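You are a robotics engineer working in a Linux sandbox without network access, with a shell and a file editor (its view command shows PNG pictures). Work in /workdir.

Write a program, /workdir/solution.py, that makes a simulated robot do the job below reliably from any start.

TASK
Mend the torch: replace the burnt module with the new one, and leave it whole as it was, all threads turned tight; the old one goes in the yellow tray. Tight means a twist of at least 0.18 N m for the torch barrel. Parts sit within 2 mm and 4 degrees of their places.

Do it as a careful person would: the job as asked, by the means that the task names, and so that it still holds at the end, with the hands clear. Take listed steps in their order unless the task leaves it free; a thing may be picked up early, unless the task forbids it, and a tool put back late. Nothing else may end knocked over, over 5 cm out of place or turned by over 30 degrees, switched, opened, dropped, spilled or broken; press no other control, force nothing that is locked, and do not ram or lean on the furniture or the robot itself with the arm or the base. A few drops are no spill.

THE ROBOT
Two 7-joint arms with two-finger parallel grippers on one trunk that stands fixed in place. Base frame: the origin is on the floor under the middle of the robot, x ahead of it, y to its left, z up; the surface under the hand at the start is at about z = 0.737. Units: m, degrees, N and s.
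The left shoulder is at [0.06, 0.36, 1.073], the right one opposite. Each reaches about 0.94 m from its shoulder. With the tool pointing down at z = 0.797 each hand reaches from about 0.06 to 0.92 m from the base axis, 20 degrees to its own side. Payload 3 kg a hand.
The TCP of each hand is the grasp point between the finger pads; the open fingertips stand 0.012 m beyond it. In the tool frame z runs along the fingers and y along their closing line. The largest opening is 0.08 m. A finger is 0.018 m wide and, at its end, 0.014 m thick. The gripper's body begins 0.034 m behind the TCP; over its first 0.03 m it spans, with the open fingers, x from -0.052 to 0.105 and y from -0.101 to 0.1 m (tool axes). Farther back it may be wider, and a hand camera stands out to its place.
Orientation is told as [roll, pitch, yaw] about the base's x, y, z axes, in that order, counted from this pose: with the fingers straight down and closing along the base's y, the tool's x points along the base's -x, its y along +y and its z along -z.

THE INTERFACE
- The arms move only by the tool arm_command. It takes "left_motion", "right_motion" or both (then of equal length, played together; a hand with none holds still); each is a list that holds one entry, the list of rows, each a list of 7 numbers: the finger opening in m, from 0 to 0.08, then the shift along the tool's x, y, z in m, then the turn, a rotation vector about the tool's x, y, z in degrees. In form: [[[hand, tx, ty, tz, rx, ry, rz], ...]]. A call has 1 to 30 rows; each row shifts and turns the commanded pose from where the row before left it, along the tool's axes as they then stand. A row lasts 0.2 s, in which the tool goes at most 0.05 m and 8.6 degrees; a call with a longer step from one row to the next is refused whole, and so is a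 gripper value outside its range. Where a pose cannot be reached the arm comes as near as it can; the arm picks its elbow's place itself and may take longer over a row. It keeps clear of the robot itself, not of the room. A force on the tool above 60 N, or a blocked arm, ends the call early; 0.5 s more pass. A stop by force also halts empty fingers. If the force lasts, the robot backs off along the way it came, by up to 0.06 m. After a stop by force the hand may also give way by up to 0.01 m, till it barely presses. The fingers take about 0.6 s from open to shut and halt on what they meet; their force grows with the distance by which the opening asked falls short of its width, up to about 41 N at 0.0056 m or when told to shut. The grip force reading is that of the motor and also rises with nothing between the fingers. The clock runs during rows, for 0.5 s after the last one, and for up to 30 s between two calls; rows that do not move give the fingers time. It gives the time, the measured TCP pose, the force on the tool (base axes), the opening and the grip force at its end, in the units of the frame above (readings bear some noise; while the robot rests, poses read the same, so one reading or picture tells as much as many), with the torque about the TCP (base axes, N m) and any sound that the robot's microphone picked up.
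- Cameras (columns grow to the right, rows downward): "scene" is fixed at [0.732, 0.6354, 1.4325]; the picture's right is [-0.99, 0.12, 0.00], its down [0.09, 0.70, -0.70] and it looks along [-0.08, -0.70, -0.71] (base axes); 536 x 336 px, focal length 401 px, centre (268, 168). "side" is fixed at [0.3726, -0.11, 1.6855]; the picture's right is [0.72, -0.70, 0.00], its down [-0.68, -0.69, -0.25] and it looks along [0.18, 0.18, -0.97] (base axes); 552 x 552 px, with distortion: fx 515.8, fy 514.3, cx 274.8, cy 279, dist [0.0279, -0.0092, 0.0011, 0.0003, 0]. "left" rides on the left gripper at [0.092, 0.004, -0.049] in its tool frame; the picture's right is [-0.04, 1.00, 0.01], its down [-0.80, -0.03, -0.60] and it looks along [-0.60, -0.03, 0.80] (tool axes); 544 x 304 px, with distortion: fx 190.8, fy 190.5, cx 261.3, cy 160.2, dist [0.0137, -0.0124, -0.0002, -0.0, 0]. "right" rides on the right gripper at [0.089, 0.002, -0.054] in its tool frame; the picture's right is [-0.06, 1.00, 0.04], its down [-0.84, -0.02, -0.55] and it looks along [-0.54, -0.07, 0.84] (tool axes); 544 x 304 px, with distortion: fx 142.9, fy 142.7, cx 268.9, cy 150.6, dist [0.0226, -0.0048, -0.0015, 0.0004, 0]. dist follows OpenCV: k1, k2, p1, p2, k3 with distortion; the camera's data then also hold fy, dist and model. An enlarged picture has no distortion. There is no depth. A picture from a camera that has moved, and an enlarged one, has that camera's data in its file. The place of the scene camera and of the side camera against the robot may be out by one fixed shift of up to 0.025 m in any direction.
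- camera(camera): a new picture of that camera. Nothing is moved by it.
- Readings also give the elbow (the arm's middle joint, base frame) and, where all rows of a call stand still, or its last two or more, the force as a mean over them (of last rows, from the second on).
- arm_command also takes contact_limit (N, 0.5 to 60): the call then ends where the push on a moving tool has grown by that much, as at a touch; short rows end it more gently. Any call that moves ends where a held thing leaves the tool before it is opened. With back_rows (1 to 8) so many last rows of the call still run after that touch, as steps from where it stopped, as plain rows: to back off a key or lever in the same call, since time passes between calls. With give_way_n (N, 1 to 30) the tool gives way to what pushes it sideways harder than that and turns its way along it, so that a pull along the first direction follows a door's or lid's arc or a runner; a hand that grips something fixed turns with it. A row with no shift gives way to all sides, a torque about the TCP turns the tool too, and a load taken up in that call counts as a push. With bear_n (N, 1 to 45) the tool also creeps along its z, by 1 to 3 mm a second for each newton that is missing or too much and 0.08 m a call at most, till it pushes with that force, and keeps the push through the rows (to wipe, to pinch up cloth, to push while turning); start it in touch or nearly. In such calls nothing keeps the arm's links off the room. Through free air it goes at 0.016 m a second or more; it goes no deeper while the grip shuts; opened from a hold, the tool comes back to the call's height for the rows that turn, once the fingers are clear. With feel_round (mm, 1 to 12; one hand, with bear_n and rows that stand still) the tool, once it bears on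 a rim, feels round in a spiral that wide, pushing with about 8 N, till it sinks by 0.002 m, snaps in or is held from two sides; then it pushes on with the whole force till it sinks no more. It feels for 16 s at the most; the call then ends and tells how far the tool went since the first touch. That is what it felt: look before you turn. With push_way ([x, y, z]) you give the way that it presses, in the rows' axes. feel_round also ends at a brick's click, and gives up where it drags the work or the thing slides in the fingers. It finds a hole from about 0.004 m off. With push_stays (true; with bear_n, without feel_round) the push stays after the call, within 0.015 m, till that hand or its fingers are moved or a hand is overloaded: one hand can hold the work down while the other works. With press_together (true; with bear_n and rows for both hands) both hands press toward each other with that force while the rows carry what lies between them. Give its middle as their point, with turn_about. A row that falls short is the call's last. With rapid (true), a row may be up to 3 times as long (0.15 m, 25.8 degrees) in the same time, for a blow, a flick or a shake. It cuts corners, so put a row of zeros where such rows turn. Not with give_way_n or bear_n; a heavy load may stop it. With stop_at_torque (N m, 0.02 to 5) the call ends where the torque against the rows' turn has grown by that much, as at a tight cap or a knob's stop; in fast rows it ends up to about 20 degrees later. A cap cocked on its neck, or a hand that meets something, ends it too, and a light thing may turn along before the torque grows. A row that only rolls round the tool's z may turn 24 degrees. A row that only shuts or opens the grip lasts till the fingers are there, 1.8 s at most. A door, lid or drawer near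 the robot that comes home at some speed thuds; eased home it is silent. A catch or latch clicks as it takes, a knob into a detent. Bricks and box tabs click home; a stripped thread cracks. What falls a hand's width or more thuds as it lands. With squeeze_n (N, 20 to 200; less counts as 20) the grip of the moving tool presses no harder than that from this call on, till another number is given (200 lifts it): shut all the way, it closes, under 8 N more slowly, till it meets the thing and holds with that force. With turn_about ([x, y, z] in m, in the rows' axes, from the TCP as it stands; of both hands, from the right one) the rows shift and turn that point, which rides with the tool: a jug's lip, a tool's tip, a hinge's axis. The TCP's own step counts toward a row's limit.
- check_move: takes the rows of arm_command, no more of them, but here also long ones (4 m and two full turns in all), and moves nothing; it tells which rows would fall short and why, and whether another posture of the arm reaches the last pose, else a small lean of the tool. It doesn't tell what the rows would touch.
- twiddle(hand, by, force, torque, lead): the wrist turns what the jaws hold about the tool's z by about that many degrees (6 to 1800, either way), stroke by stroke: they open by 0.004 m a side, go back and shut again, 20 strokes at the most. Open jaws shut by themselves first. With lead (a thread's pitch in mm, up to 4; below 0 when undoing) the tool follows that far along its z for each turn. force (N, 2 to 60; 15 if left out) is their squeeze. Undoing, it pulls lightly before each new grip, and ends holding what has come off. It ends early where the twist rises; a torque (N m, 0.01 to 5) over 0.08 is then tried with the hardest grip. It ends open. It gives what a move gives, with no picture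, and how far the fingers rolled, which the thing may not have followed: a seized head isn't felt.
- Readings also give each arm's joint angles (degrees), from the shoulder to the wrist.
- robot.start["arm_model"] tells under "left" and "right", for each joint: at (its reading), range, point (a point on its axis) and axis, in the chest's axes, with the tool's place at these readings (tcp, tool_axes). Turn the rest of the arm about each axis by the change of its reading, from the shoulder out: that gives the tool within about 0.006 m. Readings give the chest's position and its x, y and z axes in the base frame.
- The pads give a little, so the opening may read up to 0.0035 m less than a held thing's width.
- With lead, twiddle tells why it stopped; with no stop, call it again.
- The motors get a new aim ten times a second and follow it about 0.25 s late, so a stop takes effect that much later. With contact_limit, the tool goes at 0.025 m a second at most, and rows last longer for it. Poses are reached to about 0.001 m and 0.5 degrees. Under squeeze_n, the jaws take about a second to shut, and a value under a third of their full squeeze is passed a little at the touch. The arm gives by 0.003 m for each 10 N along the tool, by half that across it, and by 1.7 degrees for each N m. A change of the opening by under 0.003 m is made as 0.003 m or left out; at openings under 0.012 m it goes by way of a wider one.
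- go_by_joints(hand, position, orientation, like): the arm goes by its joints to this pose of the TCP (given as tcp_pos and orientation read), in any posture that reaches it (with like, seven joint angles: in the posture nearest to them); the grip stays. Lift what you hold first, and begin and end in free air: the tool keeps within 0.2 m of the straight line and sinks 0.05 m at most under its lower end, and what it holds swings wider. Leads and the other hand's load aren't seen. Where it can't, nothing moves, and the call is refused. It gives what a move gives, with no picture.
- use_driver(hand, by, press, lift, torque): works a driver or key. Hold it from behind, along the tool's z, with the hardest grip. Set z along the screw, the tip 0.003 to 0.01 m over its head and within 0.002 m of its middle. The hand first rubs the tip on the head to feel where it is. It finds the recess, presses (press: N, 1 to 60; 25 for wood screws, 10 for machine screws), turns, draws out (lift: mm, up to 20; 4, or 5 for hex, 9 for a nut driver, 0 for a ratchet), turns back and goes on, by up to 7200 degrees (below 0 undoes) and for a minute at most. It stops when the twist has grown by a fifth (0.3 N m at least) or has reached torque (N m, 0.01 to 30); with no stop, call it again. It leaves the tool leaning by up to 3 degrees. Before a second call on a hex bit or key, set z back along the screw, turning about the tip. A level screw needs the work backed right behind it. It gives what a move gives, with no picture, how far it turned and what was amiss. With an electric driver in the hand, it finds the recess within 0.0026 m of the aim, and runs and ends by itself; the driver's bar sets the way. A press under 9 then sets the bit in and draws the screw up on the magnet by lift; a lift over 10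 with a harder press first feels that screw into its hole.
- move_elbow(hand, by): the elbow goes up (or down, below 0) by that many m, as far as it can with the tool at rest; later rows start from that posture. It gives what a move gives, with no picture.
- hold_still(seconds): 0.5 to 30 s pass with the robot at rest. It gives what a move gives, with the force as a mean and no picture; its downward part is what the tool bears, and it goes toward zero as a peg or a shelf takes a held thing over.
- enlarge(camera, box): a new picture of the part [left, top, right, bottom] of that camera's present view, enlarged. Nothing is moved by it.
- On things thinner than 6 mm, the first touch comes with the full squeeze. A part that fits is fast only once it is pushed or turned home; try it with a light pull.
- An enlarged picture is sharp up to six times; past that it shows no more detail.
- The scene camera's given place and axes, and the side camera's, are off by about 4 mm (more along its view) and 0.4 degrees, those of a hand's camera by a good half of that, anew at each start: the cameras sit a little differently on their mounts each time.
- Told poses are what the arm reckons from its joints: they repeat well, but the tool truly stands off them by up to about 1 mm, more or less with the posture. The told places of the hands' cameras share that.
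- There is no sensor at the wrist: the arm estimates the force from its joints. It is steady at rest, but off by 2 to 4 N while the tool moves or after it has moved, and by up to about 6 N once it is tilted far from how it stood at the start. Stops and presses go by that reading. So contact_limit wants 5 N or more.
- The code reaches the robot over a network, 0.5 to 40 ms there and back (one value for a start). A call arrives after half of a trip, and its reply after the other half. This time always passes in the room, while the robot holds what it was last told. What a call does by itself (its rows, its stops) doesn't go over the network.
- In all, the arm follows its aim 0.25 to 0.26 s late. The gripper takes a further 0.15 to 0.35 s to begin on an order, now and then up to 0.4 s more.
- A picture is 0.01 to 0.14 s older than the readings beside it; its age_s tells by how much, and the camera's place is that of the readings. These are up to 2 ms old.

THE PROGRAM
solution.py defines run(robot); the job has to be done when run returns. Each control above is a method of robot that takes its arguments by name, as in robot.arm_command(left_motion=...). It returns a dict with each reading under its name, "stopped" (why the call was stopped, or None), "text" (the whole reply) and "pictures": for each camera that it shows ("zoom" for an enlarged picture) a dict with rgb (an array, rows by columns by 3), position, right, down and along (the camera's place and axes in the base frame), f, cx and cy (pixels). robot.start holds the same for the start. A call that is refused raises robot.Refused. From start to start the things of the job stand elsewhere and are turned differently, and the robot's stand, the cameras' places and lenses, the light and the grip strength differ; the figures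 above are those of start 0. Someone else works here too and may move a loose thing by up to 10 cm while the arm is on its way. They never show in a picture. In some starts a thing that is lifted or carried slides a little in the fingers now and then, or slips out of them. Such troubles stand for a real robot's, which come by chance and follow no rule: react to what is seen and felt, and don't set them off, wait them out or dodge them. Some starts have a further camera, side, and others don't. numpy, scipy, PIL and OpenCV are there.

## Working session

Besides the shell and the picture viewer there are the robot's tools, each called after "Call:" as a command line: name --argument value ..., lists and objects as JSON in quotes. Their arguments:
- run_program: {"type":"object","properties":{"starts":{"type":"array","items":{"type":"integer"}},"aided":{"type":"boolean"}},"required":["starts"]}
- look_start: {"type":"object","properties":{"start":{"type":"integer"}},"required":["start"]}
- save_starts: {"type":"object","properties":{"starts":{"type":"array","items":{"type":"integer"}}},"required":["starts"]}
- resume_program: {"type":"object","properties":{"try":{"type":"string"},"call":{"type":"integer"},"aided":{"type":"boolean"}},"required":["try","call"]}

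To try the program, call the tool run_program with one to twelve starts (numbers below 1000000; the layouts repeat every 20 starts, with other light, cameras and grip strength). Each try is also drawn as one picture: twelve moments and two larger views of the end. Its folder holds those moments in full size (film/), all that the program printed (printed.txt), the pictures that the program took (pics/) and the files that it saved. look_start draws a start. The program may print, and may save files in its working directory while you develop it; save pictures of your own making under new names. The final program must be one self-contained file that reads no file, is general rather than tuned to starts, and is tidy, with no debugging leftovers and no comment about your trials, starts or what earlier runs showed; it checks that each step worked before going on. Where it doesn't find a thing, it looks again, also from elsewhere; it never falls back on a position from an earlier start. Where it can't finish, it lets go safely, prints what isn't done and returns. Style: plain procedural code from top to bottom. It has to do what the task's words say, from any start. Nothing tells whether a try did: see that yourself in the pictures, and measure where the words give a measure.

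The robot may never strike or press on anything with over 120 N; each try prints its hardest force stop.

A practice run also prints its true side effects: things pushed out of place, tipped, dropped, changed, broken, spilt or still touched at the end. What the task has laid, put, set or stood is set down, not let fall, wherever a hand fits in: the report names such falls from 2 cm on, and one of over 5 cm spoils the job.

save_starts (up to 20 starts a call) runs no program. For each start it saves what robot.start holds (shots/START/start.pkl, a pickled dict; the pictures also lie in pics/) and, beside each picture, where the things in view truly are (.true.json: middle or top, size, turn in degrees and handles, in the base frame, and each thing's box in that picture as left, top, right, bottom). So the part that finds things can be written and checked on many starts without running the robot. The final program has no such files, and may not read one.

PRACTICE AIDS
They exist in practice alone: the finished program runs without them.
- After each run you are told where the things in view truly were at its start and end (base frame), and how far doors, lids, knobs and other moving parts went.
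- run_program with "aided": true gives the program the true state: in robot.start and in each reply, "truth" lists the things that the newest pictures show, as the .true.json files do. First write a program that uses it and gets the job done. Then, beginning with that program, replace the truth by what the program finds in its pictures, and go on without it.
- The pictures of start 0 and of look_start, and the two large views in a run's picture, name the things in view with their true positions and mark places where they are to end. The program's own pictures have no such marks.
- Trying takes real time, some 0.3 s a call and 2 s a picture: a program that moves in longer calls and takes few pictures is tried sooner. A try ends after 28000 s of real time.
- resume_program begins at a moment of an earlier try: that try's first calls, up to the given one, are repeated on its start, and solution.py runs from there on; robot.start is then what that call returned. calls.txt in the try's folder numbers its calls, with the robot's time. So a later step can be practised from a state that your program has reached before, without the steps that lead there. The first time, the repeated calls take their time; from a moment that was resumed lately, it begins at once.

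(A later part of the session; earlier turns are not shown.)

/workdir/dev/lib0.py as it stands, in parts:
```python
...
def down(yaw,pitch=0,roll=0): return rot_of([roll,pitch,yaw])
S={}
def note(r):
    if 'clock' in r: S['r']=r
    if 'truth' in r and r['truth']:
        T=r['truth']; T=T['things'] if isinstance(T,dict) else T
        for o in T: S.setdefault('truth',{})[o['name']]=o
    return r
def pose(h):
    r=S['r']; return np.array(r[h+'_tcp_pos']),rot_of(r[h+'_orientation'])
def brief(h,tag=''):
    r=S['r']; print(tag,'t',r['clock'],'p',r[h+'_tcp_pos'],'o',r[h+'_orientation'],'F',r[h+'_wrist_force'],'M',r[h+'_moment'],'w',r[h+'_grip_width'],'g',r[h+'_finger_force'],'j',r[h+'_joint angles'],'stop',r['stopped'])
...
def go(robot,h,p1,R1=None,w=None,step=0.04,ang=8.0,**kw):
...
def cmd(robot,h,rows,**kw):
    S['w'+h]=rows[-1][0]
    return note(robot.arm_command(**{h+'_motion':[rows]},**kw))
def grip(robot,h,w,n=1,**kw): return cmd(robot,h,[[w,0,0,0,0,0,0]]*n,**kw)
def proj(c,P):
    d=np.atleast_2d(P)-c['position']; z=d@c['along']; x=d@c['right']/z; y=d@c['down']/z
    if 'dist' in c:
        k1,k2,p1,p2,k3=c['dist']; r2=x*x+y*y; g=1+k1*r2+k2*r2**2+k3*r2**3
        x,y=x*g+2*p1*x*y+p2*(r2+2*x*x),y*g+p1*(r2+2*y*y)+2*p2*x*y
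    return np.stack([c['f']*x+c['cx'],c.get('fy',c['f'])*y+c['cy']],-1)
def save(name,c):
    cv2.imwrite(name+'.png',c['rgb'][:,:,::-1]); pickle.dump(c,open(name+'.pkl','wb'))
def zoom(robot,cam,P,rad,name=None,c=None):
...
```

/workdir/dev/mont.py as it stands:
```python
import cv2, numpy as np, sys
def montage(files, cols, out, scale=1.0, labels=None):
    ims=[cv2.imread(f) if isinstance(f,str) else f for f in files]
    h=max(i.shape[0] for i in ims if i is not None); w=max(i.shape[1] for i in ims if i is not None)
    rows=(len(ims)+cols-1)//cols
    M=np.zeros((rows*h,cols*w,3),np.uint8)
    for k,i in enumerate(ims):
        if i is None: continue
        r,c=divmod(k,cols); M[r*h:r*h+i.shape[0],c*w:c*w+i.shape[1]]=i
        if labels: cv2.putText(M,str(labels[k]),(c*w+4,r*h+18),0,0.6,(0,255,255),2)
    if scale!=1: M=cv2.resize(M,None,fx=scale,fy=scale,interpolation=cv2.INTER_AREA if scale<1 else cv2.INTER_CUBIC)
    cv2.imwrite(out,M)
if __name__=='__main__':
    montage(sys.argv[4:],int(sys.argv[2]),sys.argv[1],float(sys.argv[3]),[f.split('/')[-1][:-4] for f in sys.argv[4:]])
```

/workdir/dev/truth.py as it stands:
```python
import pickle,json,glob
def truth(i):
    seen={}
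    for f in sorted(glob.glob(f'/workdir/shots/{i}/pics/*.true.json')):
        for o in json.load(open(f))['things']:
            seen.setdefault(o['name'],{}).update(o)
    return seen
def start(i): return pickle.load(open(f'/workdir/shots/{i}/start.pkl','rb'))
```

```bash
cd /workdir && d=runs/004_start3; grep -v -E '^(right_|chest|zoom|left_elbow)' $d/printed.txt | cut -c1-420; python3 dev/mont.py dev/m.png 3 1.0 $d/r0.png $d/l0.png $d/l1.png $d/r1.png $d/r20.png $d/r22.png
```

```text
 t 3.0 p [0.4962, -0.1609, 1.0] o [-0.1, 0.2, 90.0] F [1.6, 1.2, -0.5] M [0.06, -0.03, -0.02] w 0.0801 g 0.1 j [14.8, -6.4, 9.7, 137.2, 1.1, 49.1, -66.2] stop None
 t 4.7 p [0.4956, -0.1402, 0.8013] o [-0.2, -25.1, 90.2] F [-1.2, -0.5, 0.7] M [0.0, -0.38, -0.07] w 0.0801 g 0.1 j [5.3, 22.2, 20.6, 138.8, 58.2, 18.0, -121.8] stop None
 t 6.7 p [0.5158, 0.0583, 0.8753] o [0.1, 0.0, 0.1] F [0.4, 0.4, -0.7] M [-0.03, -0.06, 0.17] w 0.0801 g 0.0 j [21.1, 17.6, 12.2, 128.0, -6.5, 35.1, 38.2] stop None
 t 7.8 p [0.5159, 0.0598, 0.8173] o [0.0, 0.1, 0.0] F [0.6, 0.0, -0.6] M [0.08, 0.03, 0.25] w 0.0801 g 0.1 j [22.3, 25.0, 10.3, 127.6, -9.2, 28.1, 39.8] stop None
 t 8.5 p [0.5161, 0.0589, 0.8172] o [0.0, 0.1, 0.0] F [0.4, -0.1, -0.3] M [0.05, 0.02, 0.23] w 0.0801 g 0.0 j [22.4, 25.1, 10.3, 127.4, -9.2, 28.1, 39.9] stop None
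 t 10.5 p [0.516, 0.0589, 0.8171] o [0.0, 0.1, 0.0] F [0.5, -0.2, -0.5] M [0.06, 0.02, 0.24] w 0.0538 g 27.0 j [22.4, 25.1, 10.3, 127.5, -9.2, 28.1, 39.9] stop None
grip {'new module': ([0.508, -0.08, 0.748], 92.0, 0, [0.734, 0.761]), 'torch reflector': ([0.516, 0.059, 0.809], -90.0, 0, [0.796, 0.823]), 'torch lens': ([0.516, 0.059, 0.826], -90.0, 0, [0.817, 0.835]), 'torch barrel': ([0.516, 0.059, 0.805], -90.0, 0, [0.776, 0.835]), 'burnt module': ([0.516, 0.059, 0.791], -90.0, 0, [0.778, 0.805]), 'torch case': ([0.516, 0.059, 0.763], -90.0, 0, [0.74, 0.785])}
clock: 46.4
left_tcp_pos: [0.5157, 0.0592, 0.8193]
left_orientation: [-0.3, 0.1, 0.1]
left_wrist_force: [-0.6, 1.7, 0.1]
left_mean force: [-0.55, 1.72, -0.11]
left_moment: [-0.18, -0.12, 0.14]
left_grip_width: 0.0689
left_finger_force: 0.1
left_joint angles: [36.5, 24.4, -2.9, 127.8, 3.2, 27.9, 31.1]
fingers rolled: -360.0
strokes: 4
['left_mean force', 'right_mean force', 'fingers rolled', 'strokes']
tw {'new module': ([0.508, -0.08, 0.748], 92.0, 0, [0.734, 0.761]), 'torch reflector': ([0.516, 0.059, 0.809], -89.0, 0, [0.796, 0.823]), 'torch lens': ([0.517, 0.06, 0.826], -89.0, 0, [0.817, 0.835]), 'torch barrel': ([0.516, 0.059, 0.807], -91.0, 0, [0.778, 0.837]), 'burnt module': ([0.516, 0.059, 0.791], -89.0, 0, [0.778, 0.805]), 'torch case': ([0.516, 0.059, 0.763], -90.0, 0, [0.74, 0.785])}
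clock: 82.5
left_tcp_pos: [0.516, 0.0594, 0.8221]
left_orientation: [-0.4, 0.2, 0.3]
left_wrist_force: [-0.3, 1.3, 0.9]
left_mean force: [-0.36, 1.26, 0.61]
left_moment: [-0.11, -0.16, 0.11]
left_grip_width: 0.0689
left_finger_force: 0.1
left_joint angles: [37.6, 24.0, -4.0, 127.8, 4.4, 28.3, 30.4]
fingers rolled: -360.0
strokes: 4
['left_mean force', 'right_mean force', 'fingers rolled', 'strokes']
tw {'new module': ([0.508, -0.08, 0.748], 92.0, 0, [0.734, 0.761]), 'torch reflector': ([0.516, 0.06, 0.809], -89.0, 0, [0.796, 0.823]), 'torch lens': ([0.516, 0.061, 0.826], -89.0, 0, [0.817, 0.835]), 'torch barrel': ([0.516, 0.059, 0.809], -92.0, 0, [0.78, 0.839]), 'burnt module': ([0.516, 0.06, 0.791], -89.0, 0, [0.778, 0.805]), 'torch case': ([0.516, 0.059, 0.763], -90.0, 0, [0.74, 0.785])}
clock: 115.0
left_tcp_pos: [0.5163, 0.0595, 0.8294]
left_orientation: [-0.7, 0.3, 0.4]
left_wrist_force: [-0.3, -0.4, -0.8]
left_moment: [0.07, -0.05, 0.09]
left_grip_width: 0.0538
left_finger_force: 27.4
left_joint angles: [36.8, 23.0, -3.3, 127.9, 4.3, 29.1, 30.4]
fingers rolled: -360.0
strokes: 4
stopped: it has come off its thread and is still held
['fingers rolled', 'strokes']
tw {'new module': ([0.508, -0.08, 0.748], 92.0, 0, [0.734, 0.761]), 'torch reflector': ([0.516, 0.06, 0.809], -89.0, 0, [0.796, 0.823]), 'torch lens': ([0.516, 0.061, 0.826], -89.0, 0, [0.817, 0.835]), 'torch barrel': ([0.516, 0.059, 0.816], -93.0, 0, [0.786, 0.845]), 'burnt module': ([0.516, 0.06, 0.791], -90.0, 0, [0.778, 0.805]), 'torch case': ([0.516, 0.059, 0.763], -90.0, 0, [0.74, 0.785])}
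```

View /workdir/dev/m.png

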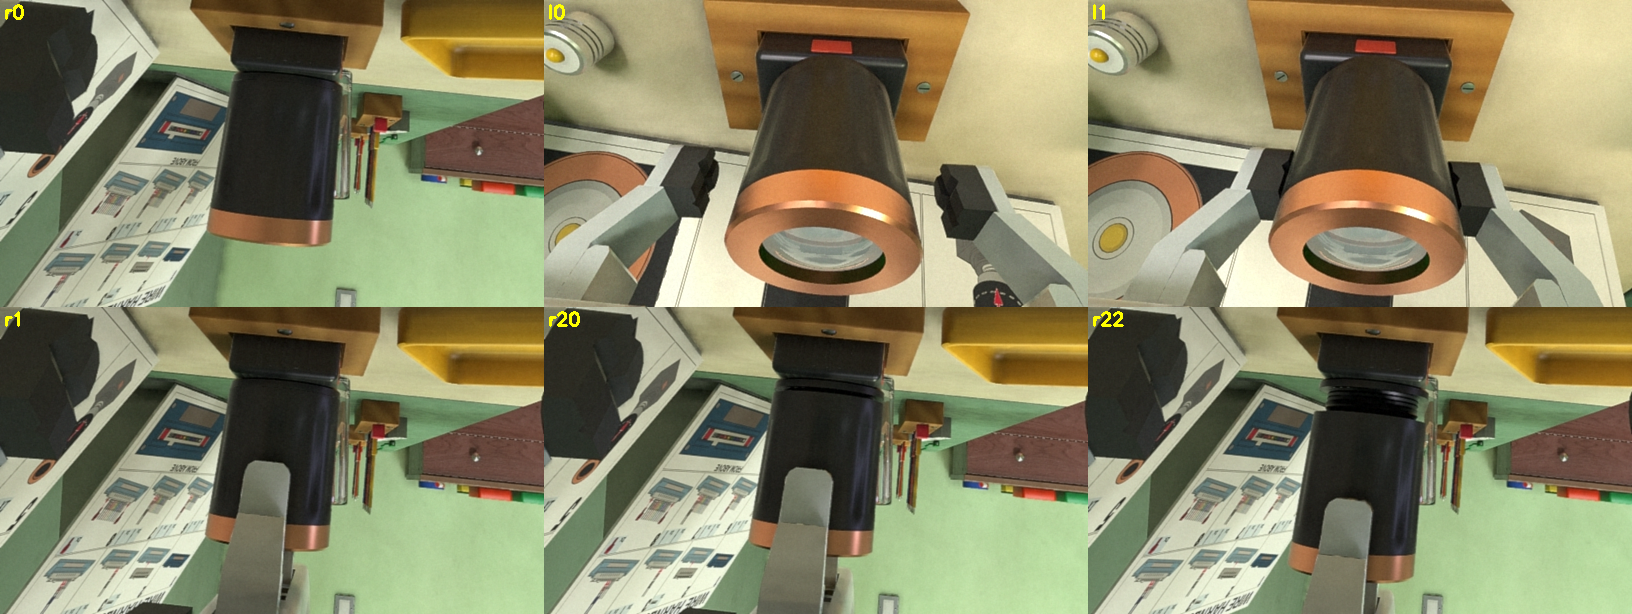

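```bash
cd /workdir && cat >> dev/lib0.py <<'E'
def show(tag):
    print(tag,{n.split()[-1] if 'torch' in n else n:(o.get('centre'),o.get('yaw'),o.get('tilt'),o.get('foot_top_z')) for n,o in S['truth'].items() if 'torch' in n or 'module' in n})
E
sed -i "s/^    print('zoom'.*//" dev/lib0.py
cat dev/lib0.py - > solution.py <<'E'
def run(robot):
    note(robot.start); S['wleft']=0.0
    b=np.array([0.516,0.059,0.80]); tz=0.734; L='left'
    def look(n):
        zoom(robot,'right',b,0.04,'r'+n); zoom(robot,'left',b,0.04,'l'+n); show(n)
    def put(xy,z,n):
        go(robot,L,[*xy,0.90]); go(robot,L,[*xy,z+0.01]); go(robot,L,[*xy,z-0.005],step=0.002,contact_limit=5); brief(L,'put')
        grip(robot,L,0.07); go(robot,L,[*xy,z+0.03]); zoom(robot,L,[*xy,tz+.02],0.04,'p'+n); go(robot,L,[*xy,0.9]); show('put')
    go(robot,L,[b[0],b[1],0.89],down(0),step=0.005); brief(L)
    look('0')
    put([0.41,0.17],tz+0.043,'0')
    for n,z,zz,xy in (('1',0.828,0.011,[0.37,-0.04]),('2',0.812,0.016,[0.53,0.17])):
        go(robot,L,[b[0],b[1],0.9]); go(robot,L,[b[0],b[1],z+0.03],w=0.08); look(n+'a')
        go(robot,L,[b[0],b[1]+.001,z],step=.01);go(robot,L,[b[0],b[1]+.001,z]); look(n+'b')
        grip(robot,L,0,squeeze_n=20); brief(L,'grip'); look(n+'c')
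        go(robot,L,[b[0],b[1],z+0.03],step=0.005); look(n+'d')
        go(robot,L,[b[0],b[1],0.9])
        put(xy,tz+zz,n)
    go(robot,L,[b[0],b[1],0.9]); go(robot,L,[b[0],b[1],0.83],w=0.08); look('3a')
    go(robot,L,[b[0],b[1],0.80],step=.01); look('3b'); grip(robot,L,0); brief(L); look('3c');  go(robot,L,[b[0],b[1],0.83],step=.005); look('3d')
E
```

```text
(no output)
```

Call:
resume_program --try "004_start3" --call 21 --aided true

```text
start 3: the program ran to its end; ended at 189 s after 99 calls; force stops 0; side effects: tumbler tipped; tumbler was pushed out of place; hl burnt is still touched; hl reflector was dropped, not set down; picture: runs/005_start3/film.png
truly, at the start (base frame, m): new module middle [0.508, -0.08, 0.748], turned 92.0 degrees; torch reflector middle [0.516, 0.059, 0.809], turned -90.0 degrees; torch lens middle [0.516, 0.059, 0.826], turned -90.0 degrees; torch barrel middle [0.516, 0.059, 0.805], turned -90.0 degrees; burnt module middle [0.516, 0.059, 0.791], turned -90.0 degrees; yellow tray top [0.41, 0.055, 0.738], turned 113.0 degrees; tumbler middle [0.515, 0.282, 0.78], turned -13.0 degrees; tea jar middle [0.752, -0.348, 0.785], turned -133.0 degrees; leaflet middle [0.701, 0.019, 0.867], turned -98.0 degrees; flat brown box lid flap middle [0.504, -0.328, 0.736], turned to 0.0 degrees (shut 90.0, open 0.0); torch case middle [0.516, 0.059, 0.763], turned -90.0 degrees; flat brown box right lid wing middle [0.612, -0.419, 0.736], turned to 0.0 degrees (shut 90.0, open 0.0); flat brown box lid middle [0.504, -0.422, 0.736], turned to 0.0 degrees (shut 90.0, open 0.0); yellow tray middle [0.41, 0.055, 0.744], turned 113.0 degrees; flat brown box left lid wing middle [0.396, -0.418, 0.736], turned to 0.0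 degrees (shut 90.0, open 0.0); flat brown box right back ear middle [0.621, -0.521, 0.736], turned to 0.0 degrees (shut 90.0, open 0.0)
truly, at the end (base frame, m): new module middle [0.508, -0.08, 0.748], turned 92.0 degrees; torch reflector middle [0.456, 0.024, 0.768], turned -87.0 degrees; torch lens middle [0.455, 0.024, 0.785], turned -89.0 degrees; torch barrel middle [0.411, 0.17, 0.764], turned -93.0 degrees; burnt module middle [0.516, 0.059, 0.821], turned -91.0 degrees; yellow tray top [0.41, 0.055, 0.738], turned 113.0 degrees; torch case middle [0.516, 0.059, 0.763], turned -90.0 degrees; yellow tray middle [0.41, 0.055, 0.744], turned 113.0 degrees; leaflet middle [0.701, 0.019, 0.867], turned -98.0 degrees; flat brown box lid flap middle [0.504, -0.328, 0.736], turned to 0.0 degrees (shut 90.0, open 0.0); tumbler middle [0.494, 0.31, 0.771], turned 27.0 degrees; flat brown box lid middle [0.504, -0.422, 0.736], turned to 0.0 degrees (shut 90.0, open 0.0); flat brown box left lid wing middle [0.396, -0.418, 0.736], turned to 0.0 degrees (shut 90.0, open 0.0); tea jar middle [0.752, -0.348, 0.785], turned -133.0 degrees; flat brown box back wall middle [0.504, -0.52, 0.736], turned to -0.0 degrees (shut 90.0, open 0.0); flat brown box left back ear middle [0.386, -0.52, 0.736], turned to 0.0 degrees (shut 90.0, open 0.0)
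truly, parts that move: flat brown box lid flap turns from 90 (shut) to 0 (open) degrees: 0 at the start, 0 to 0 on the way, 0 at the end; flat brown box right lid wing turns from 90 (shut) to 0 (open) degrees: 0 at the start, 0 to 0 on the way, 0 at the end; flat brown box lid turns from 90 (shut) to 0 (open) degrees: 0 at the start, 0 to 0 on the way, 0 at the end; flat brown box left lid wing turns from 90 (shut) to 0 (open) degrees: 0 at the start, 0 to 0 on the way, 0 at the end; flat brown box right back ear turns from 90 (shut) to 0 (open) degrees: 0 at the start, 0 to 0 on the way, 0 at the end; flat brown box back wall turns from 90 (shut) to 0 (open) degrees: -0 at the start, -0 to -0 on the way, -0 at the end; flat brown box left back ear turns from 90 (shut) to 0 (open) degrees: 0 at the start, 0 to 0 on the way, 0 at the end
0.793]), 'burnt module': ([0.516, 0.059, 0.791], -90.0, 0, [0.778, 0.805]), 'case': ([0.516, 0.059, 0.763], -90.0, 0, [0.74, 0.785])}
put t 176.7 p [0.5315, 0.17, 0.7568] o [-0.3, 0.2, 0.1] F [0.4, 1.2, 0.1] M [-0.04, 0.02, 0.06] w 0.0 g 9.8 j [26.1, 29.8, -3.3, 133.0, 6.8, 17.4, 16.8] stop stopped in row 4 (left hand): the force on the tool changed by as much as was asked; the commanded pose now lies on the row's line, as far along as the tool got
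put {'new module': ([0.508, -0.08, 0.748], 92.0, 0, [0.734, 0.761]), 'reflector': ([0.456, 0.024, 0.768], -87.0, 2, [0.754, 0.783]), 'lens': ([0.455, 0.024, 0.785], -89.0, 2, [0.775, 0.794]), 'barrel': ([0.411, 0.17, 0.764], -93.0, 0, [0.734, 0.793]), 'burnt module': ([0.516, 0.058, 0.791], -91.0, 0, [0.778, 0.805]), 'case': ([0.516, 0.058, 0.763], -90.0, 0, [0.74, 0.785])}
3a {'new module': ([0.508, -0.08, 0.748], 92.0, 0, [0.734, 0.761]), 'reflector': ([0.456, 0.024, 0.768], -87.0, 2, [0.754, 0.783]), 'lens': ([0.455, 0.024, 0.785], -89.0, 2, [0.775, 0.794]), 'barrel': ([0.411, 0.17, 0.764], -93.0, 0, [0.734, 0.793]), 'burnt module': ([0.516, 0.058, 0.791], -91.0, 0, [0.778, 0.805]), 'case': ([0.516, 0.058, 0.763], -90.0, 0, [0.74, 0.785])}
3b {'new module': ([0.508, -0.08, 0.748], 92.0, 0, [0.734, 0.761]), 'reflector': ([0.456, 0.024, 0.768], -87.0, 2, [0.754, 0.783]), 'lens': ([0.455, 0.024, 0.785], -89.0, 2, [0.775, 0.794]), 'barrel': ([0.411, 0.17, 0.764], -93.0, 0, [0.734, 0.793]), 'burnt module': ([0.516, 0.058, 0.791], -91.0, 0, [0.778, 0.805]), 'case': ([0.516, 0.058, 0.763], -90.0, 0, [0.74, 0.785])}
 t 187.1 p [0.516, 0.059, 0.7999] o [-0.1, 0.0, 0.1] F [-0.7, 0.8, 0.3] M [-0.09, -0.32, 0.08] w 0.0273 g 19.1 j [34.6, 27.1, -1.0, 127.2, 1.2, 25.7, 32.7] stop None
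3c {'new module': ([0.508, -0.08, 0.748], 92.0, 0, [0.734, 0.761]), 'reflector': ([0.456, 0.024, 0.768], -87.0, 2, [0.754, 0.783]), 'lens': ([0.455, 0.024, 0.785], -89.0, 2, [0.775, 0.794]), 'barrel': ([0.411, 0.17, 0.764], -93.0, 0, [0.734, 0.793]), 'burnt module': ([0.516, 0.059, 0.791], -91.0, 0, [0.778, 0.805]), 'case': ([0.516, 0.059, 0.763], -90.0, 0, [0.74, 0.785])}
3d {'new module': ([0.508, -0.08, 0.748], 92.0, 0, [0.734, 0.761]), 'reflector': ([0.456, 0.024, 0.768], -87.0, 2, [0.754, 0.783]), 'lens': ([0.455, 0.024, 0.785], -89.0, 2, [0.775, 0.794]), 'barrel': ([0.411, 0.17, 0.764], -93.0, 0, [0.734, 0.793]), 'burnt module': ([0.516, 0.059, 0.821], -91.0, 0, [0.808, 0.835]), 'case': ([0.516, 0.059, 0.763], -90.0, 0, [0.74, 0.785])}
```

```bash
cd /workdir && d=runs/005_start3; sed -e "s/'new module': ([^)]*), //" -e "s/, 'case.*//" $d/printed.txt | cut -c1-330 | head -16; python3 dev/mont.py dev/m.png 3 1.0 $d/r0.png $d/l0.png $d/p0.png $d/l1a.png $d/l1b.png $d/l1c.png $d/r1c.png $d/r1d.png $d/l1d.png $d/l3a.png $d/r3a.png $d/l3c.png $d/r3c.png $d/l3d.png $d/r3d.png
```

```text
 t 118.1 p [0.5164, 0.0596, 0.8907] o [-0.3, 0.2, 0.1] F [0.3, 0.7, -0.8] M [-0.2, -0.01, 0.03] w 0.0541 g 27.9 j [37.3, 15.2, -4.0, 128.1, 2.3, 36.7, 31.7] stop None
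0 {'reflector': ([0.516, 0.06, 0.809], -89.0, 0, [0.796, 0.823]), 'lens': ([0.516, 0.061, 0.826], -89.0, 0, [0.817, 0.835]), 'barrel': ([0.516, 0.06, 0.877], -93.0, 0, [0.847, 0.906]), 'burnt module': ([0.516, 0.06, 0.791], -90.0, 0, [0.778, 0.805])
put t 122.8 p [0.4109, 0.1699, 0.778] o [-0.1, 0.1, 0.0] F [-0.2, 0.5, -0.8] M [-0.05, -0.28, 0.22] w 0.0541 g 27.6 j [32.4, 16.9, -2.7, 154.2, 5.8, 9.0, 24.1] stop stopped in row 8 (left hand): the force on the tool changed by as much as was asked; the commanded pose now lies on the row's line, as far along as the tool got
put {'reflector': ([0.516, 0.06, 0.809], -89.0, 0, [0.796, 0.823]), 'lens': ([0.516, 0.061, 0.826], -89.0, 0, [0.817, 0.835]), 'barrel': ([0.411, 0.17, 0.764], -93.0, 0, [0.734, 0.793]), 'burnt module': ([0.516, 0.06, 0.791], -90.0, 0, [0.778, 0.805])
1a {'reflector': ([0.516, 0.06, 0.809], -89.0, 0, [0.796, 0.823]), 'lens': ([0.516, 0.061, 0.826], -89.0, 0, [0.817, 0.835]), 'barrel': ([0.411, 0.17, 0.764], -93.0, 0, [0.734, 0.793]), 'burnt module': ([0.516, 0.06, 0.791], -90.0, 0, [0.778, 0.805])
1b {'reflector': ([0.516, 0.06, 0.809], -89.0, 0, [0.796, 0.823]), 'lens': ([0.516, 0.061, 0.826], -89.0, 0, [0.817, 0.835]), 'barrel': ([0.411, 0.17, 0.764], -93.0, 0, [0.734, 0.793]), 'burnt module': ([0.516, 0.06, 0.791], -90.0, 0, [0.778, 0.805])
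grip t 132.8 p [0.5157, 0.0595, 0.8283] o [0.0, 0.2, 0.0] F [0.2, -0.2, 0.5] M [0.14, -0.27, 0.17] w 0.04 g 19.5 j [35.5, 23.2, -2.0, 127.8, 1.8, 29.2, 32.1] stop None
1c {'reflector': ([0.516, 0.059, 0.809], -89.0, 0, [0.796, 0.823]), 'lens': ([0.516, 0.059, 0.826], -89.0, 0, [0.817, 0.835]), 'barrel': ([0.411, 0.17, 0.764], -93.0, 0, [0.734, 0.793]), 'burnt module': ([0.516, 0.06, 0.791], -90.0, 0, [0.778, 0.805])
1d {'reflector': ([0.516, 0.06, 0.839], -89.0, 0, [0.826, 0.853]), 'lens': ([0.516, 0.06, 0.856], -89.0, 0, [0.847, 0.865]), 'barrel': ([0.411, 0.17, 0.764], -93.0, 0, [0.734, 0.793]), 'burnt module': ([0.516, 0.06, 0.791], -90.0, 0, [0.778, 0.805])
put t 158.9 p [0.4664, 0.0243, 0.8942] o [0.0, 0.2, 0.0] F [-0.5, -0.1, 0.0] M [0.02, -0.19, -0.02] w 0.04 g 19.2 j [39.4, 12.2, 0.1, 131.9, 0.2, 36.0, 39.4] stop None
put {'reflector': ([0.456, 0.024, 0.768], -87.0, 2, [0.754, 0.783]), 'lens': ([0.455, 0.024, 0.785], -89.0, 2, [0.775, 0.794]), 'barrel': ([0.411, 0.17, 0.764], -93.0, 0, [0.734, 0.793]), 'burnt module': ([0.516, 0.06, 0.791], -90.0, 0, [0.778, 0.805])
2a {'reflector': ([0.456, 0.024, 0.768], -87.0, 2, [0.754, 0.783]), 'lens': ([0.455, 0.024, 0.785], -89.0, 2, [0.775, 0.794]), 'barrel': ([0.411, 0.17, 0.764], -93.0, 0, [0.734, 0.793]), 'burnt module': ([0.516, 0.06, 0.791], -90.0, 0, [0.778, 0.805])
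2b {'reflector': ([0.456, 0.024, 0.768], -87.0, 2, [0.754, 0.783]), 'lens': ([0.455, 0.024, 0.785], -89.0, 2, [0.775, 0.794]), 'barrel': ([0.411, 0.17, 0.764], -93.0, 0, [0.734, 0.793]), 'burnt module': ([0.516, 0.06, 0.791], -90.0, 0, [0.778, 0.805])
grip t 169.9 p [0.5168, 0.06, 0.8165] o [-0.1, 0.2, 0.0] F [-0.8, 1.1, 0.8] M [-0.14, -0.24, 0.15] w 0.0 g 10.3 j [36.4, 24.8, -2.9, 127.5, 2.9, 27.9, 31.2] stop stopped in row 1 (left hand): the held thing left the tool; the commanded pose is now the measured one
2c {'reflector': ([0.456, 0.024, 0.768], -87.0, 2, [0.754, 0.783]), 'lens': ([0.455, 0.024, 0.785], -89.0, 2, [0.775, 0.794]), 'barrel': ([0.411, 0.17, 0.764], -93.0, 0, [0.734, 0.793]), 'burnt module': ([0.516, 0.059, 0.791], -90.0, 0, [0.778, 0.805])
2d {'reflector': ([0.456, 0.024, 0.768], -87.0, 2, [0.754, 0.783]), 'lens': ([0.455, 0.024, 0.785], -89.0, 2, [0.775, 0.794]), 'barrel': ([0.411, 0.17, 0.764], -93.0, 0, [0.734, 0.793]), 'burnt module': ([0.516, 0.059, 0.791], -90.0, 0, [0.778, 0.805])
```

View /workdir/dev/m.png

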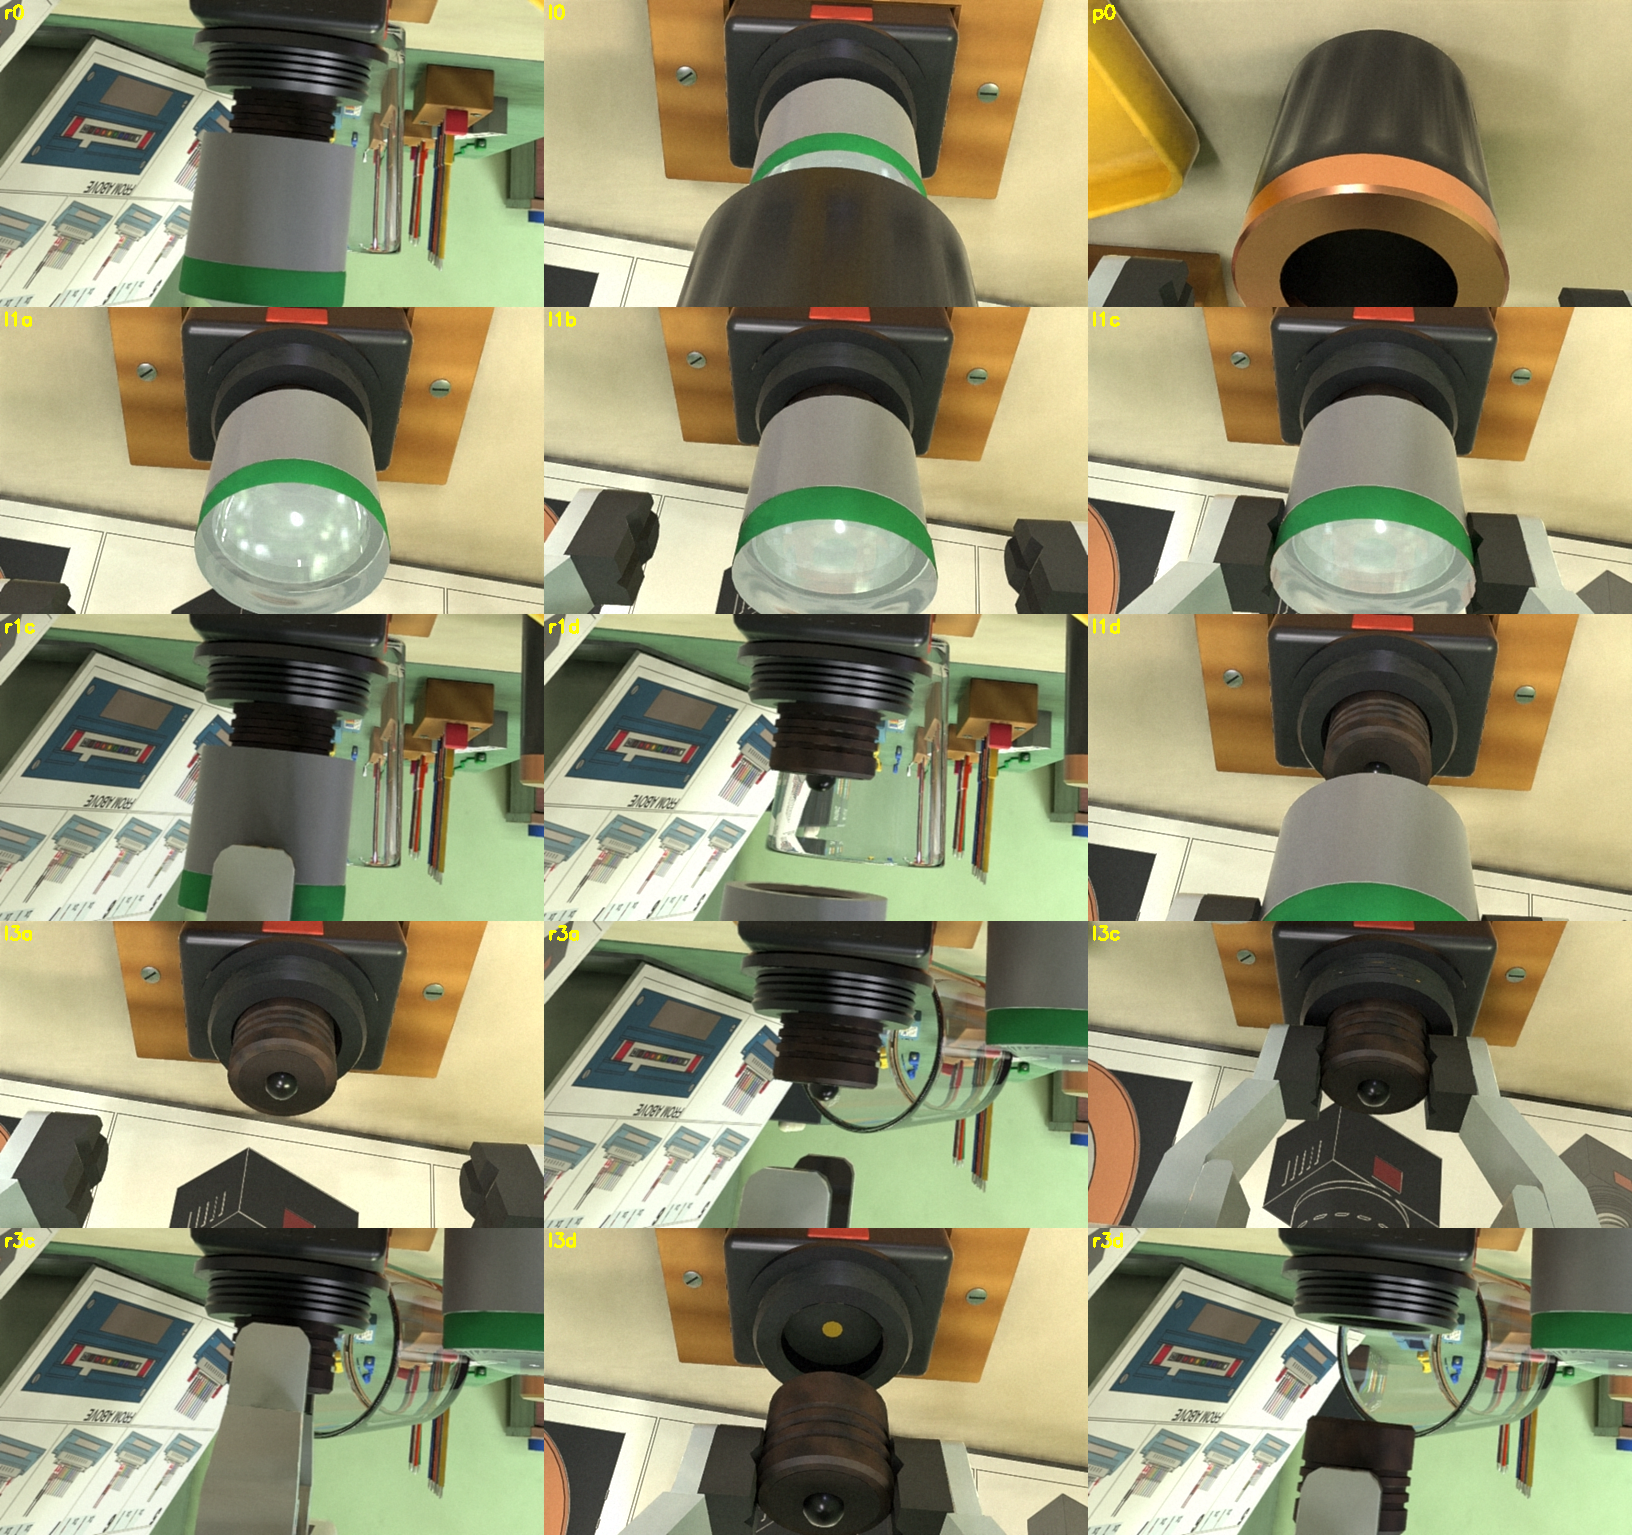

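```bash
cd /workdir && cat dev/lib0.py - > solution.py <<'E'
def run(robot):
    note(robot.start)
    go(robot,'left',[0.45,0.15,0.98],down(0)); brief('left')
    go(robot,'right',[0.45,-0.2,1.05],down(90,0)); brief('right')
    go(robot,'right',[0.45,-0.13,1.06],down(90,-55)); brief('right')
    for k,yaw in enumerate((0,90)):
        go(robot,'left',[0.45,0.15,0.98],down(yaw),w=0.05); brief('left')
        z=zoom(robot,'right',[0.45,0.15,1.04],0.10)
        z['pose']=pose('left'); save(f'h{k}',z)
    r=robot.check_move(left_motion=[[[0.05,0,0.3,0.05,0,0,0],[0.05,0,0.3,0.05,0,0,0]]]); print(r)
    r=robot.check_move(left_motion=[[[0.05,0,0.03,0.05,0,0,0]]]); print({k:v for k,v in r.items() if k!='truth'})
    for k in range(4):
        grip(robot,'left',0.05); brief('left','still')
    for k in range(4):
        cmd(robot,'left',[[0.05,0.0003,0,0,0,0,0]]); brief('left','small')
    note(robot.hold_still(seconds=2)); brief('left')
E
```

```text
(no output)
```

Call:
run_program --starts '[23]'

```text
start 23: the program ran to its end; ended at 19 s after 20 calls; force stops 0; side effects: none; picture: runs/006_start23/film.png
truly, at the start (base frame, m): new module middle [0.508, -0.08, 0.748], turned 92.0 degrees; torch reflector middle [0.516, 0.059, 0.809], turned -90.0 degrees; torch lens middle [0.516, 0.059, 0.826], turned -90.0 degrees; torch barrel middle [0.516, 0.059, 0.805], turned -90.0 degrees; burnt module middle [0.516, 0.059, 0.791], turned -90.0 degrees; yellow tray top [0.41, 0.055, 0.738], turned 113.0 degrees; tumbler middle [0.515, 0.282, 0.78], turned -13.0 degrees; wire middle [0.446, 0.453, 0.823], turned to -0.0 degrees (shut 0.0, open 80.0); torch case middle [0.516, 0.059, 0.763], turned -90.0 degrees; wire middle [0.445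, 0.453, 0.8], turned to -0.0 degrees (shut 0.0, open 80.0); wire middle [0.446, 0.48, 0.823], turned to -0.0 degrees (shut 0.0, open 80.0); red lock peg middle [0.443, 0.426, 0.755], turned -90.0 degrees; yellow tray middle [0.41, 0.055, 0.744], turned 113.0 degrees; leaflet middle [0.701, 0.019, 0.867], turned -98.0 degrees; wire middle [0.445, 0.48, 0.8], turned to -0.0 degrees (shut 0.0, open 80.0); thick yellow wire middle [0.444, 0.453, 0.763], turned -90.0 degrees
truly, at the end (base frame, m): new module middle [0.508, -0.08, 0.748], turned 92.0 degrees; torch reflector middle [0.516, 0.059, 0.809], turned -90.0 degrees; torch lens middle [0.516, 0.059, 0.826], turned -90.0 degrees; torch barrel middle [0.516, 0.059, 0.805], turned -90.0 degrees; burnt module middle [0.516, 0.059, 0.791], turned -90.0 degrees; yellow tray top [0.41, 0.055, 0.738], turned 113.0 degrees; torch case middle [0.516, 0.059, 0.763], turned -90.0 degrees; tumbler middle [0.515, 0.282, 0.78], turned -13.0 degrees; yellow tray middle [0.41, 0.055, 0.744], turned 113.0 degrees; leaflet middle [0.701, 0.019, 0.867], turned -98.0 degrees; wire middle [0.446, 0.453, 0.823], turned to -0.0 degrees (shut 0.0, open 80.0); wire middle [0.445, 0.453, 0.8], turned to -0.0 degrees (shut 0.0, open 80.0); red lock peg middle [0.443, 0.426, 0.755], turned -90.0 degrees; wire middle [0.446, 0.48, 0.823], turned to -0.0 degrees (shut 0.0, open 80.0); thick yellow wire middle [0.444, 0.453, 0.763], turned -90.0 degrees; wire middle [0.445, 0.48, 0.8], turned to -0.0 degrees (shut 0.0, open 80.0)
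truly, parts that move: wire turns from 0 (shut) to 80 (open) degrees: -0 at the start, -0 to -0 on the way, -0 at the end; wire turns from 0 (shut) to 80 (open) degrees: -0 at the start, -0 to -0 on the way, -0 at the end; wire turns from 0 (shut) to 80 (open) degrees: -0 at the start, -0 to -0 on the way, -0 at the end; wire turns from 0 (shut) to 80 (open) degrees: -0 at the start, -0 to -0 on the way, -0 at the end; flat brown box lid flap turns from 90 (shut) to 0 (open) degrees: 0 at the start, 0 to 0 on the way, 0 at the end
1] F [-0.1, -0.7, -1.6] M [0.08, 0.1, -0.38] w 0.0801 g 0.0 j [38.5, -20.2, -21.5, 149.3, 63.9, 51.1, -116.4] stop None
 t 7.4 p [0.4503, 0.1497, 0.9802] o [0.0, 0.0, -0.1] F [-1.5, 0.0, -1.9] M [0.03, -0.13, 0.22] w 0.0501 g 0.0 j [15.6, -10.6, 12.7, 145.0, 3.2, 45.3, 25.8] stop None
 t 10.3 p [0.4503, 0.15, 0.9799] o [0.1, -0.2, 90.2] F [-1.0, 0.3, -1.5] M [0.03, -0.13, 0.29] w 0.0501 g 0.0 j [6.8, -11.0, 21.6, 144.9, 5.5, 45.6, 114.4] stop None
{'stopped': None, 'text': 'left hand would fall short: row 1, 2 (row 1: joint 2, 4 at its end (1 is at the shoulder); short by 0.033 m and 0.0 degrees; another posture of the arm reaches the last pose)', 'left hand would fall short': 'row 1, 2 (row 1: joint 2, 4 at its end (1 is at the shoulder); short by 0.033 m and 0.0 degrees; another posture of the arm reaches the last pose)', 'pictures': {}}
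{'stopped': None, 'text': 'every row is in reach', 'every row is in reach': '', 'pictures': {}}
still t 11.1 p [0.4502, 0.1499, 0.9798] o [0.1, -0.2, 90.0] F [-0.8, 0.1, -1.3] M [0.05, -0.11, 0.3] w 0.0501 g 0.0 j [6.8, -11.0, 21.6, 144.9, 5.5, 45.6, 114.2] stop None
still t 11.8 p [0.4502, 0.1499, 0.9798] o [0.1, -0.2, 90.0] F [-0.8, 0.4, -1.4] M [0.03, -0.1, 0.29] w 0.0501 g 0.1 j [6.8, -11.0, 21.6, 144.9, 5.5, 45.6, 114.2] stop None
still t 12.5 p [0.4502, 0.1499, 0.9798] o [0.1, -0.2, 90.0] F [-0.8, 0.1, -1.3] M [0.05, -0.1, 0.3] w 0.0501 g 0.0 j [6.8, -11.0, 21.6, 144.9, 5.5, 45.6, 114.2] stop None
still t 13.2 p [0.4502, 0.1499, 0.9798] o [0.1, -0.2, 90.0] F [-1.0, 0.1, -1.4] M [0.05, -0.12, 0.29] w 0.0501 g 0.1 j [6.8, -11.0, 21.6, 144.9, 5.5, 45.6, 114.2] stop None
small t 13.9 p [0.4501, 0.1491, 0.9798] o [0.1, -0.2, 90.0] F [-1.8, 1.0, -1.5] M [-0.04, -0.18, 0.29] w 0.0501 g 0.1 j [6.9, -11.0, 21.7, 144.9, 5.5, 45.6, 114.3] stop None
small t 14.7 p [0.4501, 0.1491, 0.9798] o [0.1, -0.2, 90.0] F [-1.6, 0.8, -1.5] M [-0.02, -0.16, 0.29] w 0.0501 g 0.1 j [6.9, -11.0, 21.7, 144.9, 5.5, 45.6, 114.3] stop None
small t 15.4 p [0.4501, 0.1491, 0.9798] o [0.1, -0.2, 90.0] F [-1.6, 0.8, -1.5] M [-0.02, -0.17, 0.29] w 0.0501 g 0.1 j [6.9, -11.0, 21.7, 144.9, 5.5, 45.6, 114.3] stop None
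small t 16.1 p [0.4511, 0.1486, 0.9798] o [0.1, -0.2, 90.0] F [-1.6, 1.2, -0.9] M [-0.07, -0.21, 0.26] w 0.0501 g 0.1 j [6.8, -10.8, 21.7, 144.7, 5.4, 45.6, 114.3] stop None
 t 18.6 p [0.451, 0.1486, 0.9798] o [0.1, -0.2, 90.0] F [-1.6, 1.2, -1.3] M [-0.08, -0.22, 0.26] w 0.0501 g 0.1 j [6.8, -10.8, 21.7, 144.7, 5.4, 45.6, 114.3] stop None
```

Call:
save_starts --starts '[20,21,22,23,24,25,26,27,28,29,30,31,32,33,34,35,36,37,38,39]'

```text
shots/20: start.pkl, pics/000_scene.true.json, pics/000_right.true.json, pics/000_left.true.json, pics/000_side.true.json
shots/21: start.pkl, pics/000_scene.true.json, pics/000_right.true.json, pics/000_left.true.json, pics/000_side.true.json
shots/22: start.pkl, pics/000_scene.true.json, pics/000_right.true.json, pics/000_left.true.json, pics/000_side.true.json
shots/23: start.pkl, pics/000_scene.true.json, pics/000_right.true.json, pics/000_left.true.json, pics/000_side.true.json
shots/24: start.pkl, pics/000_scene.true.json, pics/000_right.true.json, pics/000_left.true.json, pics/000_side.true.json
shots/25: start.pkl, pics/000_scene.true.json, pics/000_right.true.json, pics/000_left.true.json, pics/000_side.true.json
shots/26: start.pkl, pics/000_scene.true.json, pics/000_right.true.json, pics/000_left.true.json, pics/000_side.true.json
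shots/27: start.pkl, pics/000_scene.true.json, pics/000_right.true.json, pics/000_left.true.json, pics/000_side.true.json
shots/28: start.pkl, pics/000_scene.true.json, pics/000_right.true.json, pics/000_left.true.json, pics/000_side.true.json
shots/29: start.pkl, pics/000_scene.true.json, pics/000_right.true.json, pics/000_left.true.json, pics/000_side.true.json
shots/30: start.pkl, pics/000_scene.true.json, pics/000_right.true.json, pics/000_left.true.json, pics/000_side.true.json
shots/31: start.pkl, pics/000_scene.true.json, pics/000_right.true.json, pics/000_left.true.json, pics/000_side.true.json
shots/32: start.pkl, pics/000_scene.true.json, pics/000_right.true.json, pics/000_left.true.json, pics/000_side.true.json
shots/33: start.pkl, pics/000_scene.true.json, pics/000_right.true.json, pics/000_left.true.json, pics/000_side.true.json
shots/34: start.pkl, pics/000_scene.true.json, pics/000_right.true.json, pics/000_left.true.json, pics/000_side.true.json
shots/35: start.pkl, pics/000_scene.true.json, pics/000_right.true.json, pics/000_left.true.json, pics/000_side.true.json
shots/36: start.pkl, pics/000_scene.true.json, pics/000_right.true.json, pics/000_left.true.json, pics/000_side.true.json
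shots/37: start.pkl, pics/000_scene.true.json, pics/000_right.true.json, pics/000_left.true.json, pics/000_side.true.json
shots/38: start.pkl, pics/000_scene.true.json, pics/000_right.true.json, pics/000_left.true.json, pics/000_side.true.json
shots/39: start.pkl, pics/000_scene.true.json, pics/000_right.true.json, pics/000_left.true.json, pics/000_side.true.json
```

```bash
cd /workdir; python3 -c "
import sys; sys.path.insert(0,'dev')
from truth import *
import numpy as np
for i in range(20,40):
    T=truth(i); b=np.array(T['torch barrel']['centre'])
    print(i,b[:2],T['torch barrel']['size'][0],T['torch barrel']['yaw'],'mod',np.round(T['new module']['centre']-b,3)[:2],T['new module']['tilt'],T['new module']['foot_top_z'][0],'tray',np.round(T['yellow tray']['top']-b,3)[:2],[(n,np.round(o['centre']-b,3)[:2].tolist()) for n,o in T.items() if n in('leaflet','tumbler','tea jar','plastic cup','green tea tin','green vacuum flask')],len(start(i)['pictures']))
"
```

```text
20 [0.627 0.13 ] 0.058 71.0 mod [-0.098 -0.283] 0 0.737 tray [ 0.009 -0.183] [('tumbler', [-0.074, 0.141]), ('leaflet', [0.217, 0.049])] 4
21 [0.436 0.067] 0.057 -92.0 mod [ 0.059 -0.145] 0 0.739 tray [-0.105 -0.017] [('leaflet', [0.274, 0.609]), ('plastic cup', [0.286, -0.431])] 4
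22 [0.555 0.093] 0.058 -96.0 mod [-0.093 -0.287] 0 0.734 tray [-0.122 -0.032] [('tea jar', [-0.06, 0.201]), ('leaflet', [0.203, -0.147]), ('plastic cup', [0.082, 0.207])] 4
23 [0.516 0.059] 0.054 -90.0 mod [-0.008 -0.139] 0 0.734 tray [-0.106 -0.004] [('tumbler', [-0.001, 0.223]), ('leaflet', [0.185, -0.04])] 4
24 [0.463 0.007] 0.052 -97.0 mod [-0.073 -0.243] 0 0.731 tray [-0.109 -0.08 ] [('tumbler', [0.099, 0.348]), ('leaflet', [0.173, -0.046]), ('tea jar', [0.273, -0.401])] 4
25 [0.493 0.187] 0.056 -86.0 mod [-0.105 -0.046] 0 0.746 tray [-0.001 -0.199] [('tumbler', [-0.077, 0.219])] 4
26 [0.519 0.051] 0.052 -84.0 mod [-0.049 -0.098] 0 0.73 tray [-0.117 -0.175] [('tumbler', [0.075, -0.297]), ('leaflet', [0.225, -0.025])] 4
27 [0.684 0.091] 0.059 -97.0 mod [-0.04  -0.198] 0 0.747 tray [-0.13  -0.184] [('tumbler', [-0.126, 0.086]), ('leaflet', [0.167, -0.061]), ('plastic cup', [0.162, -0.417])] 4
28 [0.442 0.073] 0.055 -89.0 mod [-0.011 -0.09 ] 0 0.747 tray [-0.115 -0.143] [('tumbler', [0.17, -0.357]), ('leaflet', [0.267, -0.03])] 4
29 [0.583 0.087] 0.06 176.0 mod [-0.09  -0.074] 0 0.731 tray [-0.018 -0.182] [('tumbler', [0.149, -0.327])] 4
30 [0.505 0.154] 0.059 -84.0 mod [ 0.062 -0.14 ] 0 0.739 tray [-0.102 -0.104] [('tumbler', [-0.03, 0.193]), ('tea jar', [0.071, -0.306]), ('leaflet', [0.232, -0.077])] 4
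31 [0.516 0.079] 0.06 -84.0 mod [-0.052 -0.076] 0 0.731 tray [-0.135 -0.121] [('leaflet', [0.184, 0.04])] 4
32 [0.445 0.007] 0.052 -90.0 mod [-0.157  0.052] 0 0.732 tray [ 0.047 -0.109] [('leaflet', [0.23, -0.023])] 4
33 [0.44  0.043] 0.06 -95.0 mod [-0.124 -0.152] 0 0.747 tray [ 0.002 -0.168] [('leaflet', [0.257, -0.042])] 4
34 [0.534 0.092] 0.053 -88.0 mod [ 0.018 -0.184] 0 0.733 tray [-0.054 -0.176] [('green tea tin', [0.022, 0.161]), ('leaflet', [0.26, -0.101])] 4
35 [0.511 0.138] 0.052 171.0 mod [0.027 0.11 ] 0 0.738 tray [-0.125 -0.195] [('leaflet', [0.22, -0.045]), ('green tea tin', [0.357, -0.369])] 4
36 [0.442 0.077] 0.052 -89.0 mod [-0.098 -0.144] 0 0.744 tray [ 0.04 -0.1 ] [('tea jar', [0.063, 0.208]), ('leaflet', [0.246, -0.081]), ('tumbler', [0.278, -0.415])] 4
37 [0.448 0.061] 0.057 -83.0 mod [0.016 0.09 ] 0 0.734 tray [-0.03  -0.208] [('tea jar', [0.18, -0.307]), ('green vacuum flask', [0.016, 0.394]), ('leaflet', [0.239, 0.061])] 4
38 [0.474 0.114] 0.058 69.0 mod [-0.114 -0.103] 0 0.732 tray [-0.012 -0.148] [('leaflet', [0.214, -0.034])] 4
39 [0.505 0.114] 0.056 -40.0 mod [ 0.058 -0.013] 0 0.747 tray [-0.141 -0.051] [('leaflet', [0.24, 0.005]), ('tumbler', [0.081, 0.39])] 4
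```

```bash
cd /workdir && python3 -c "
import sys; sys.path.insert(0,'dev')
from lib0 import *
from mont import *
ims=[]
for k in (0,1):
    c=pickle.load(open(f'runs/006_start23/h{k}.pkl','rb')); im=cv2.resize(c['rgb'][:,:,::-1],None,fx=2,fy=2); p,R=c['pose']
    for a in np.arange(-0.12,0.121,0.02):
        for z in np.arange(-0.14,0.021,0.02):
            P=p+R@([a,0,z] if k==0 else [0,a,z]); u=proj(c,P)[0]*2
            cv2.circle(im,(int(u[0]),int(u[1])),2,(0,0,255) if abs(a)>1e-6 and abs(z)>1e-6 else (255,0,0),-1)
    ims.append(im[::-1,::-1].copy())
montage(ims,1,'dev/m.png')
"
```

```text
(no output)
```

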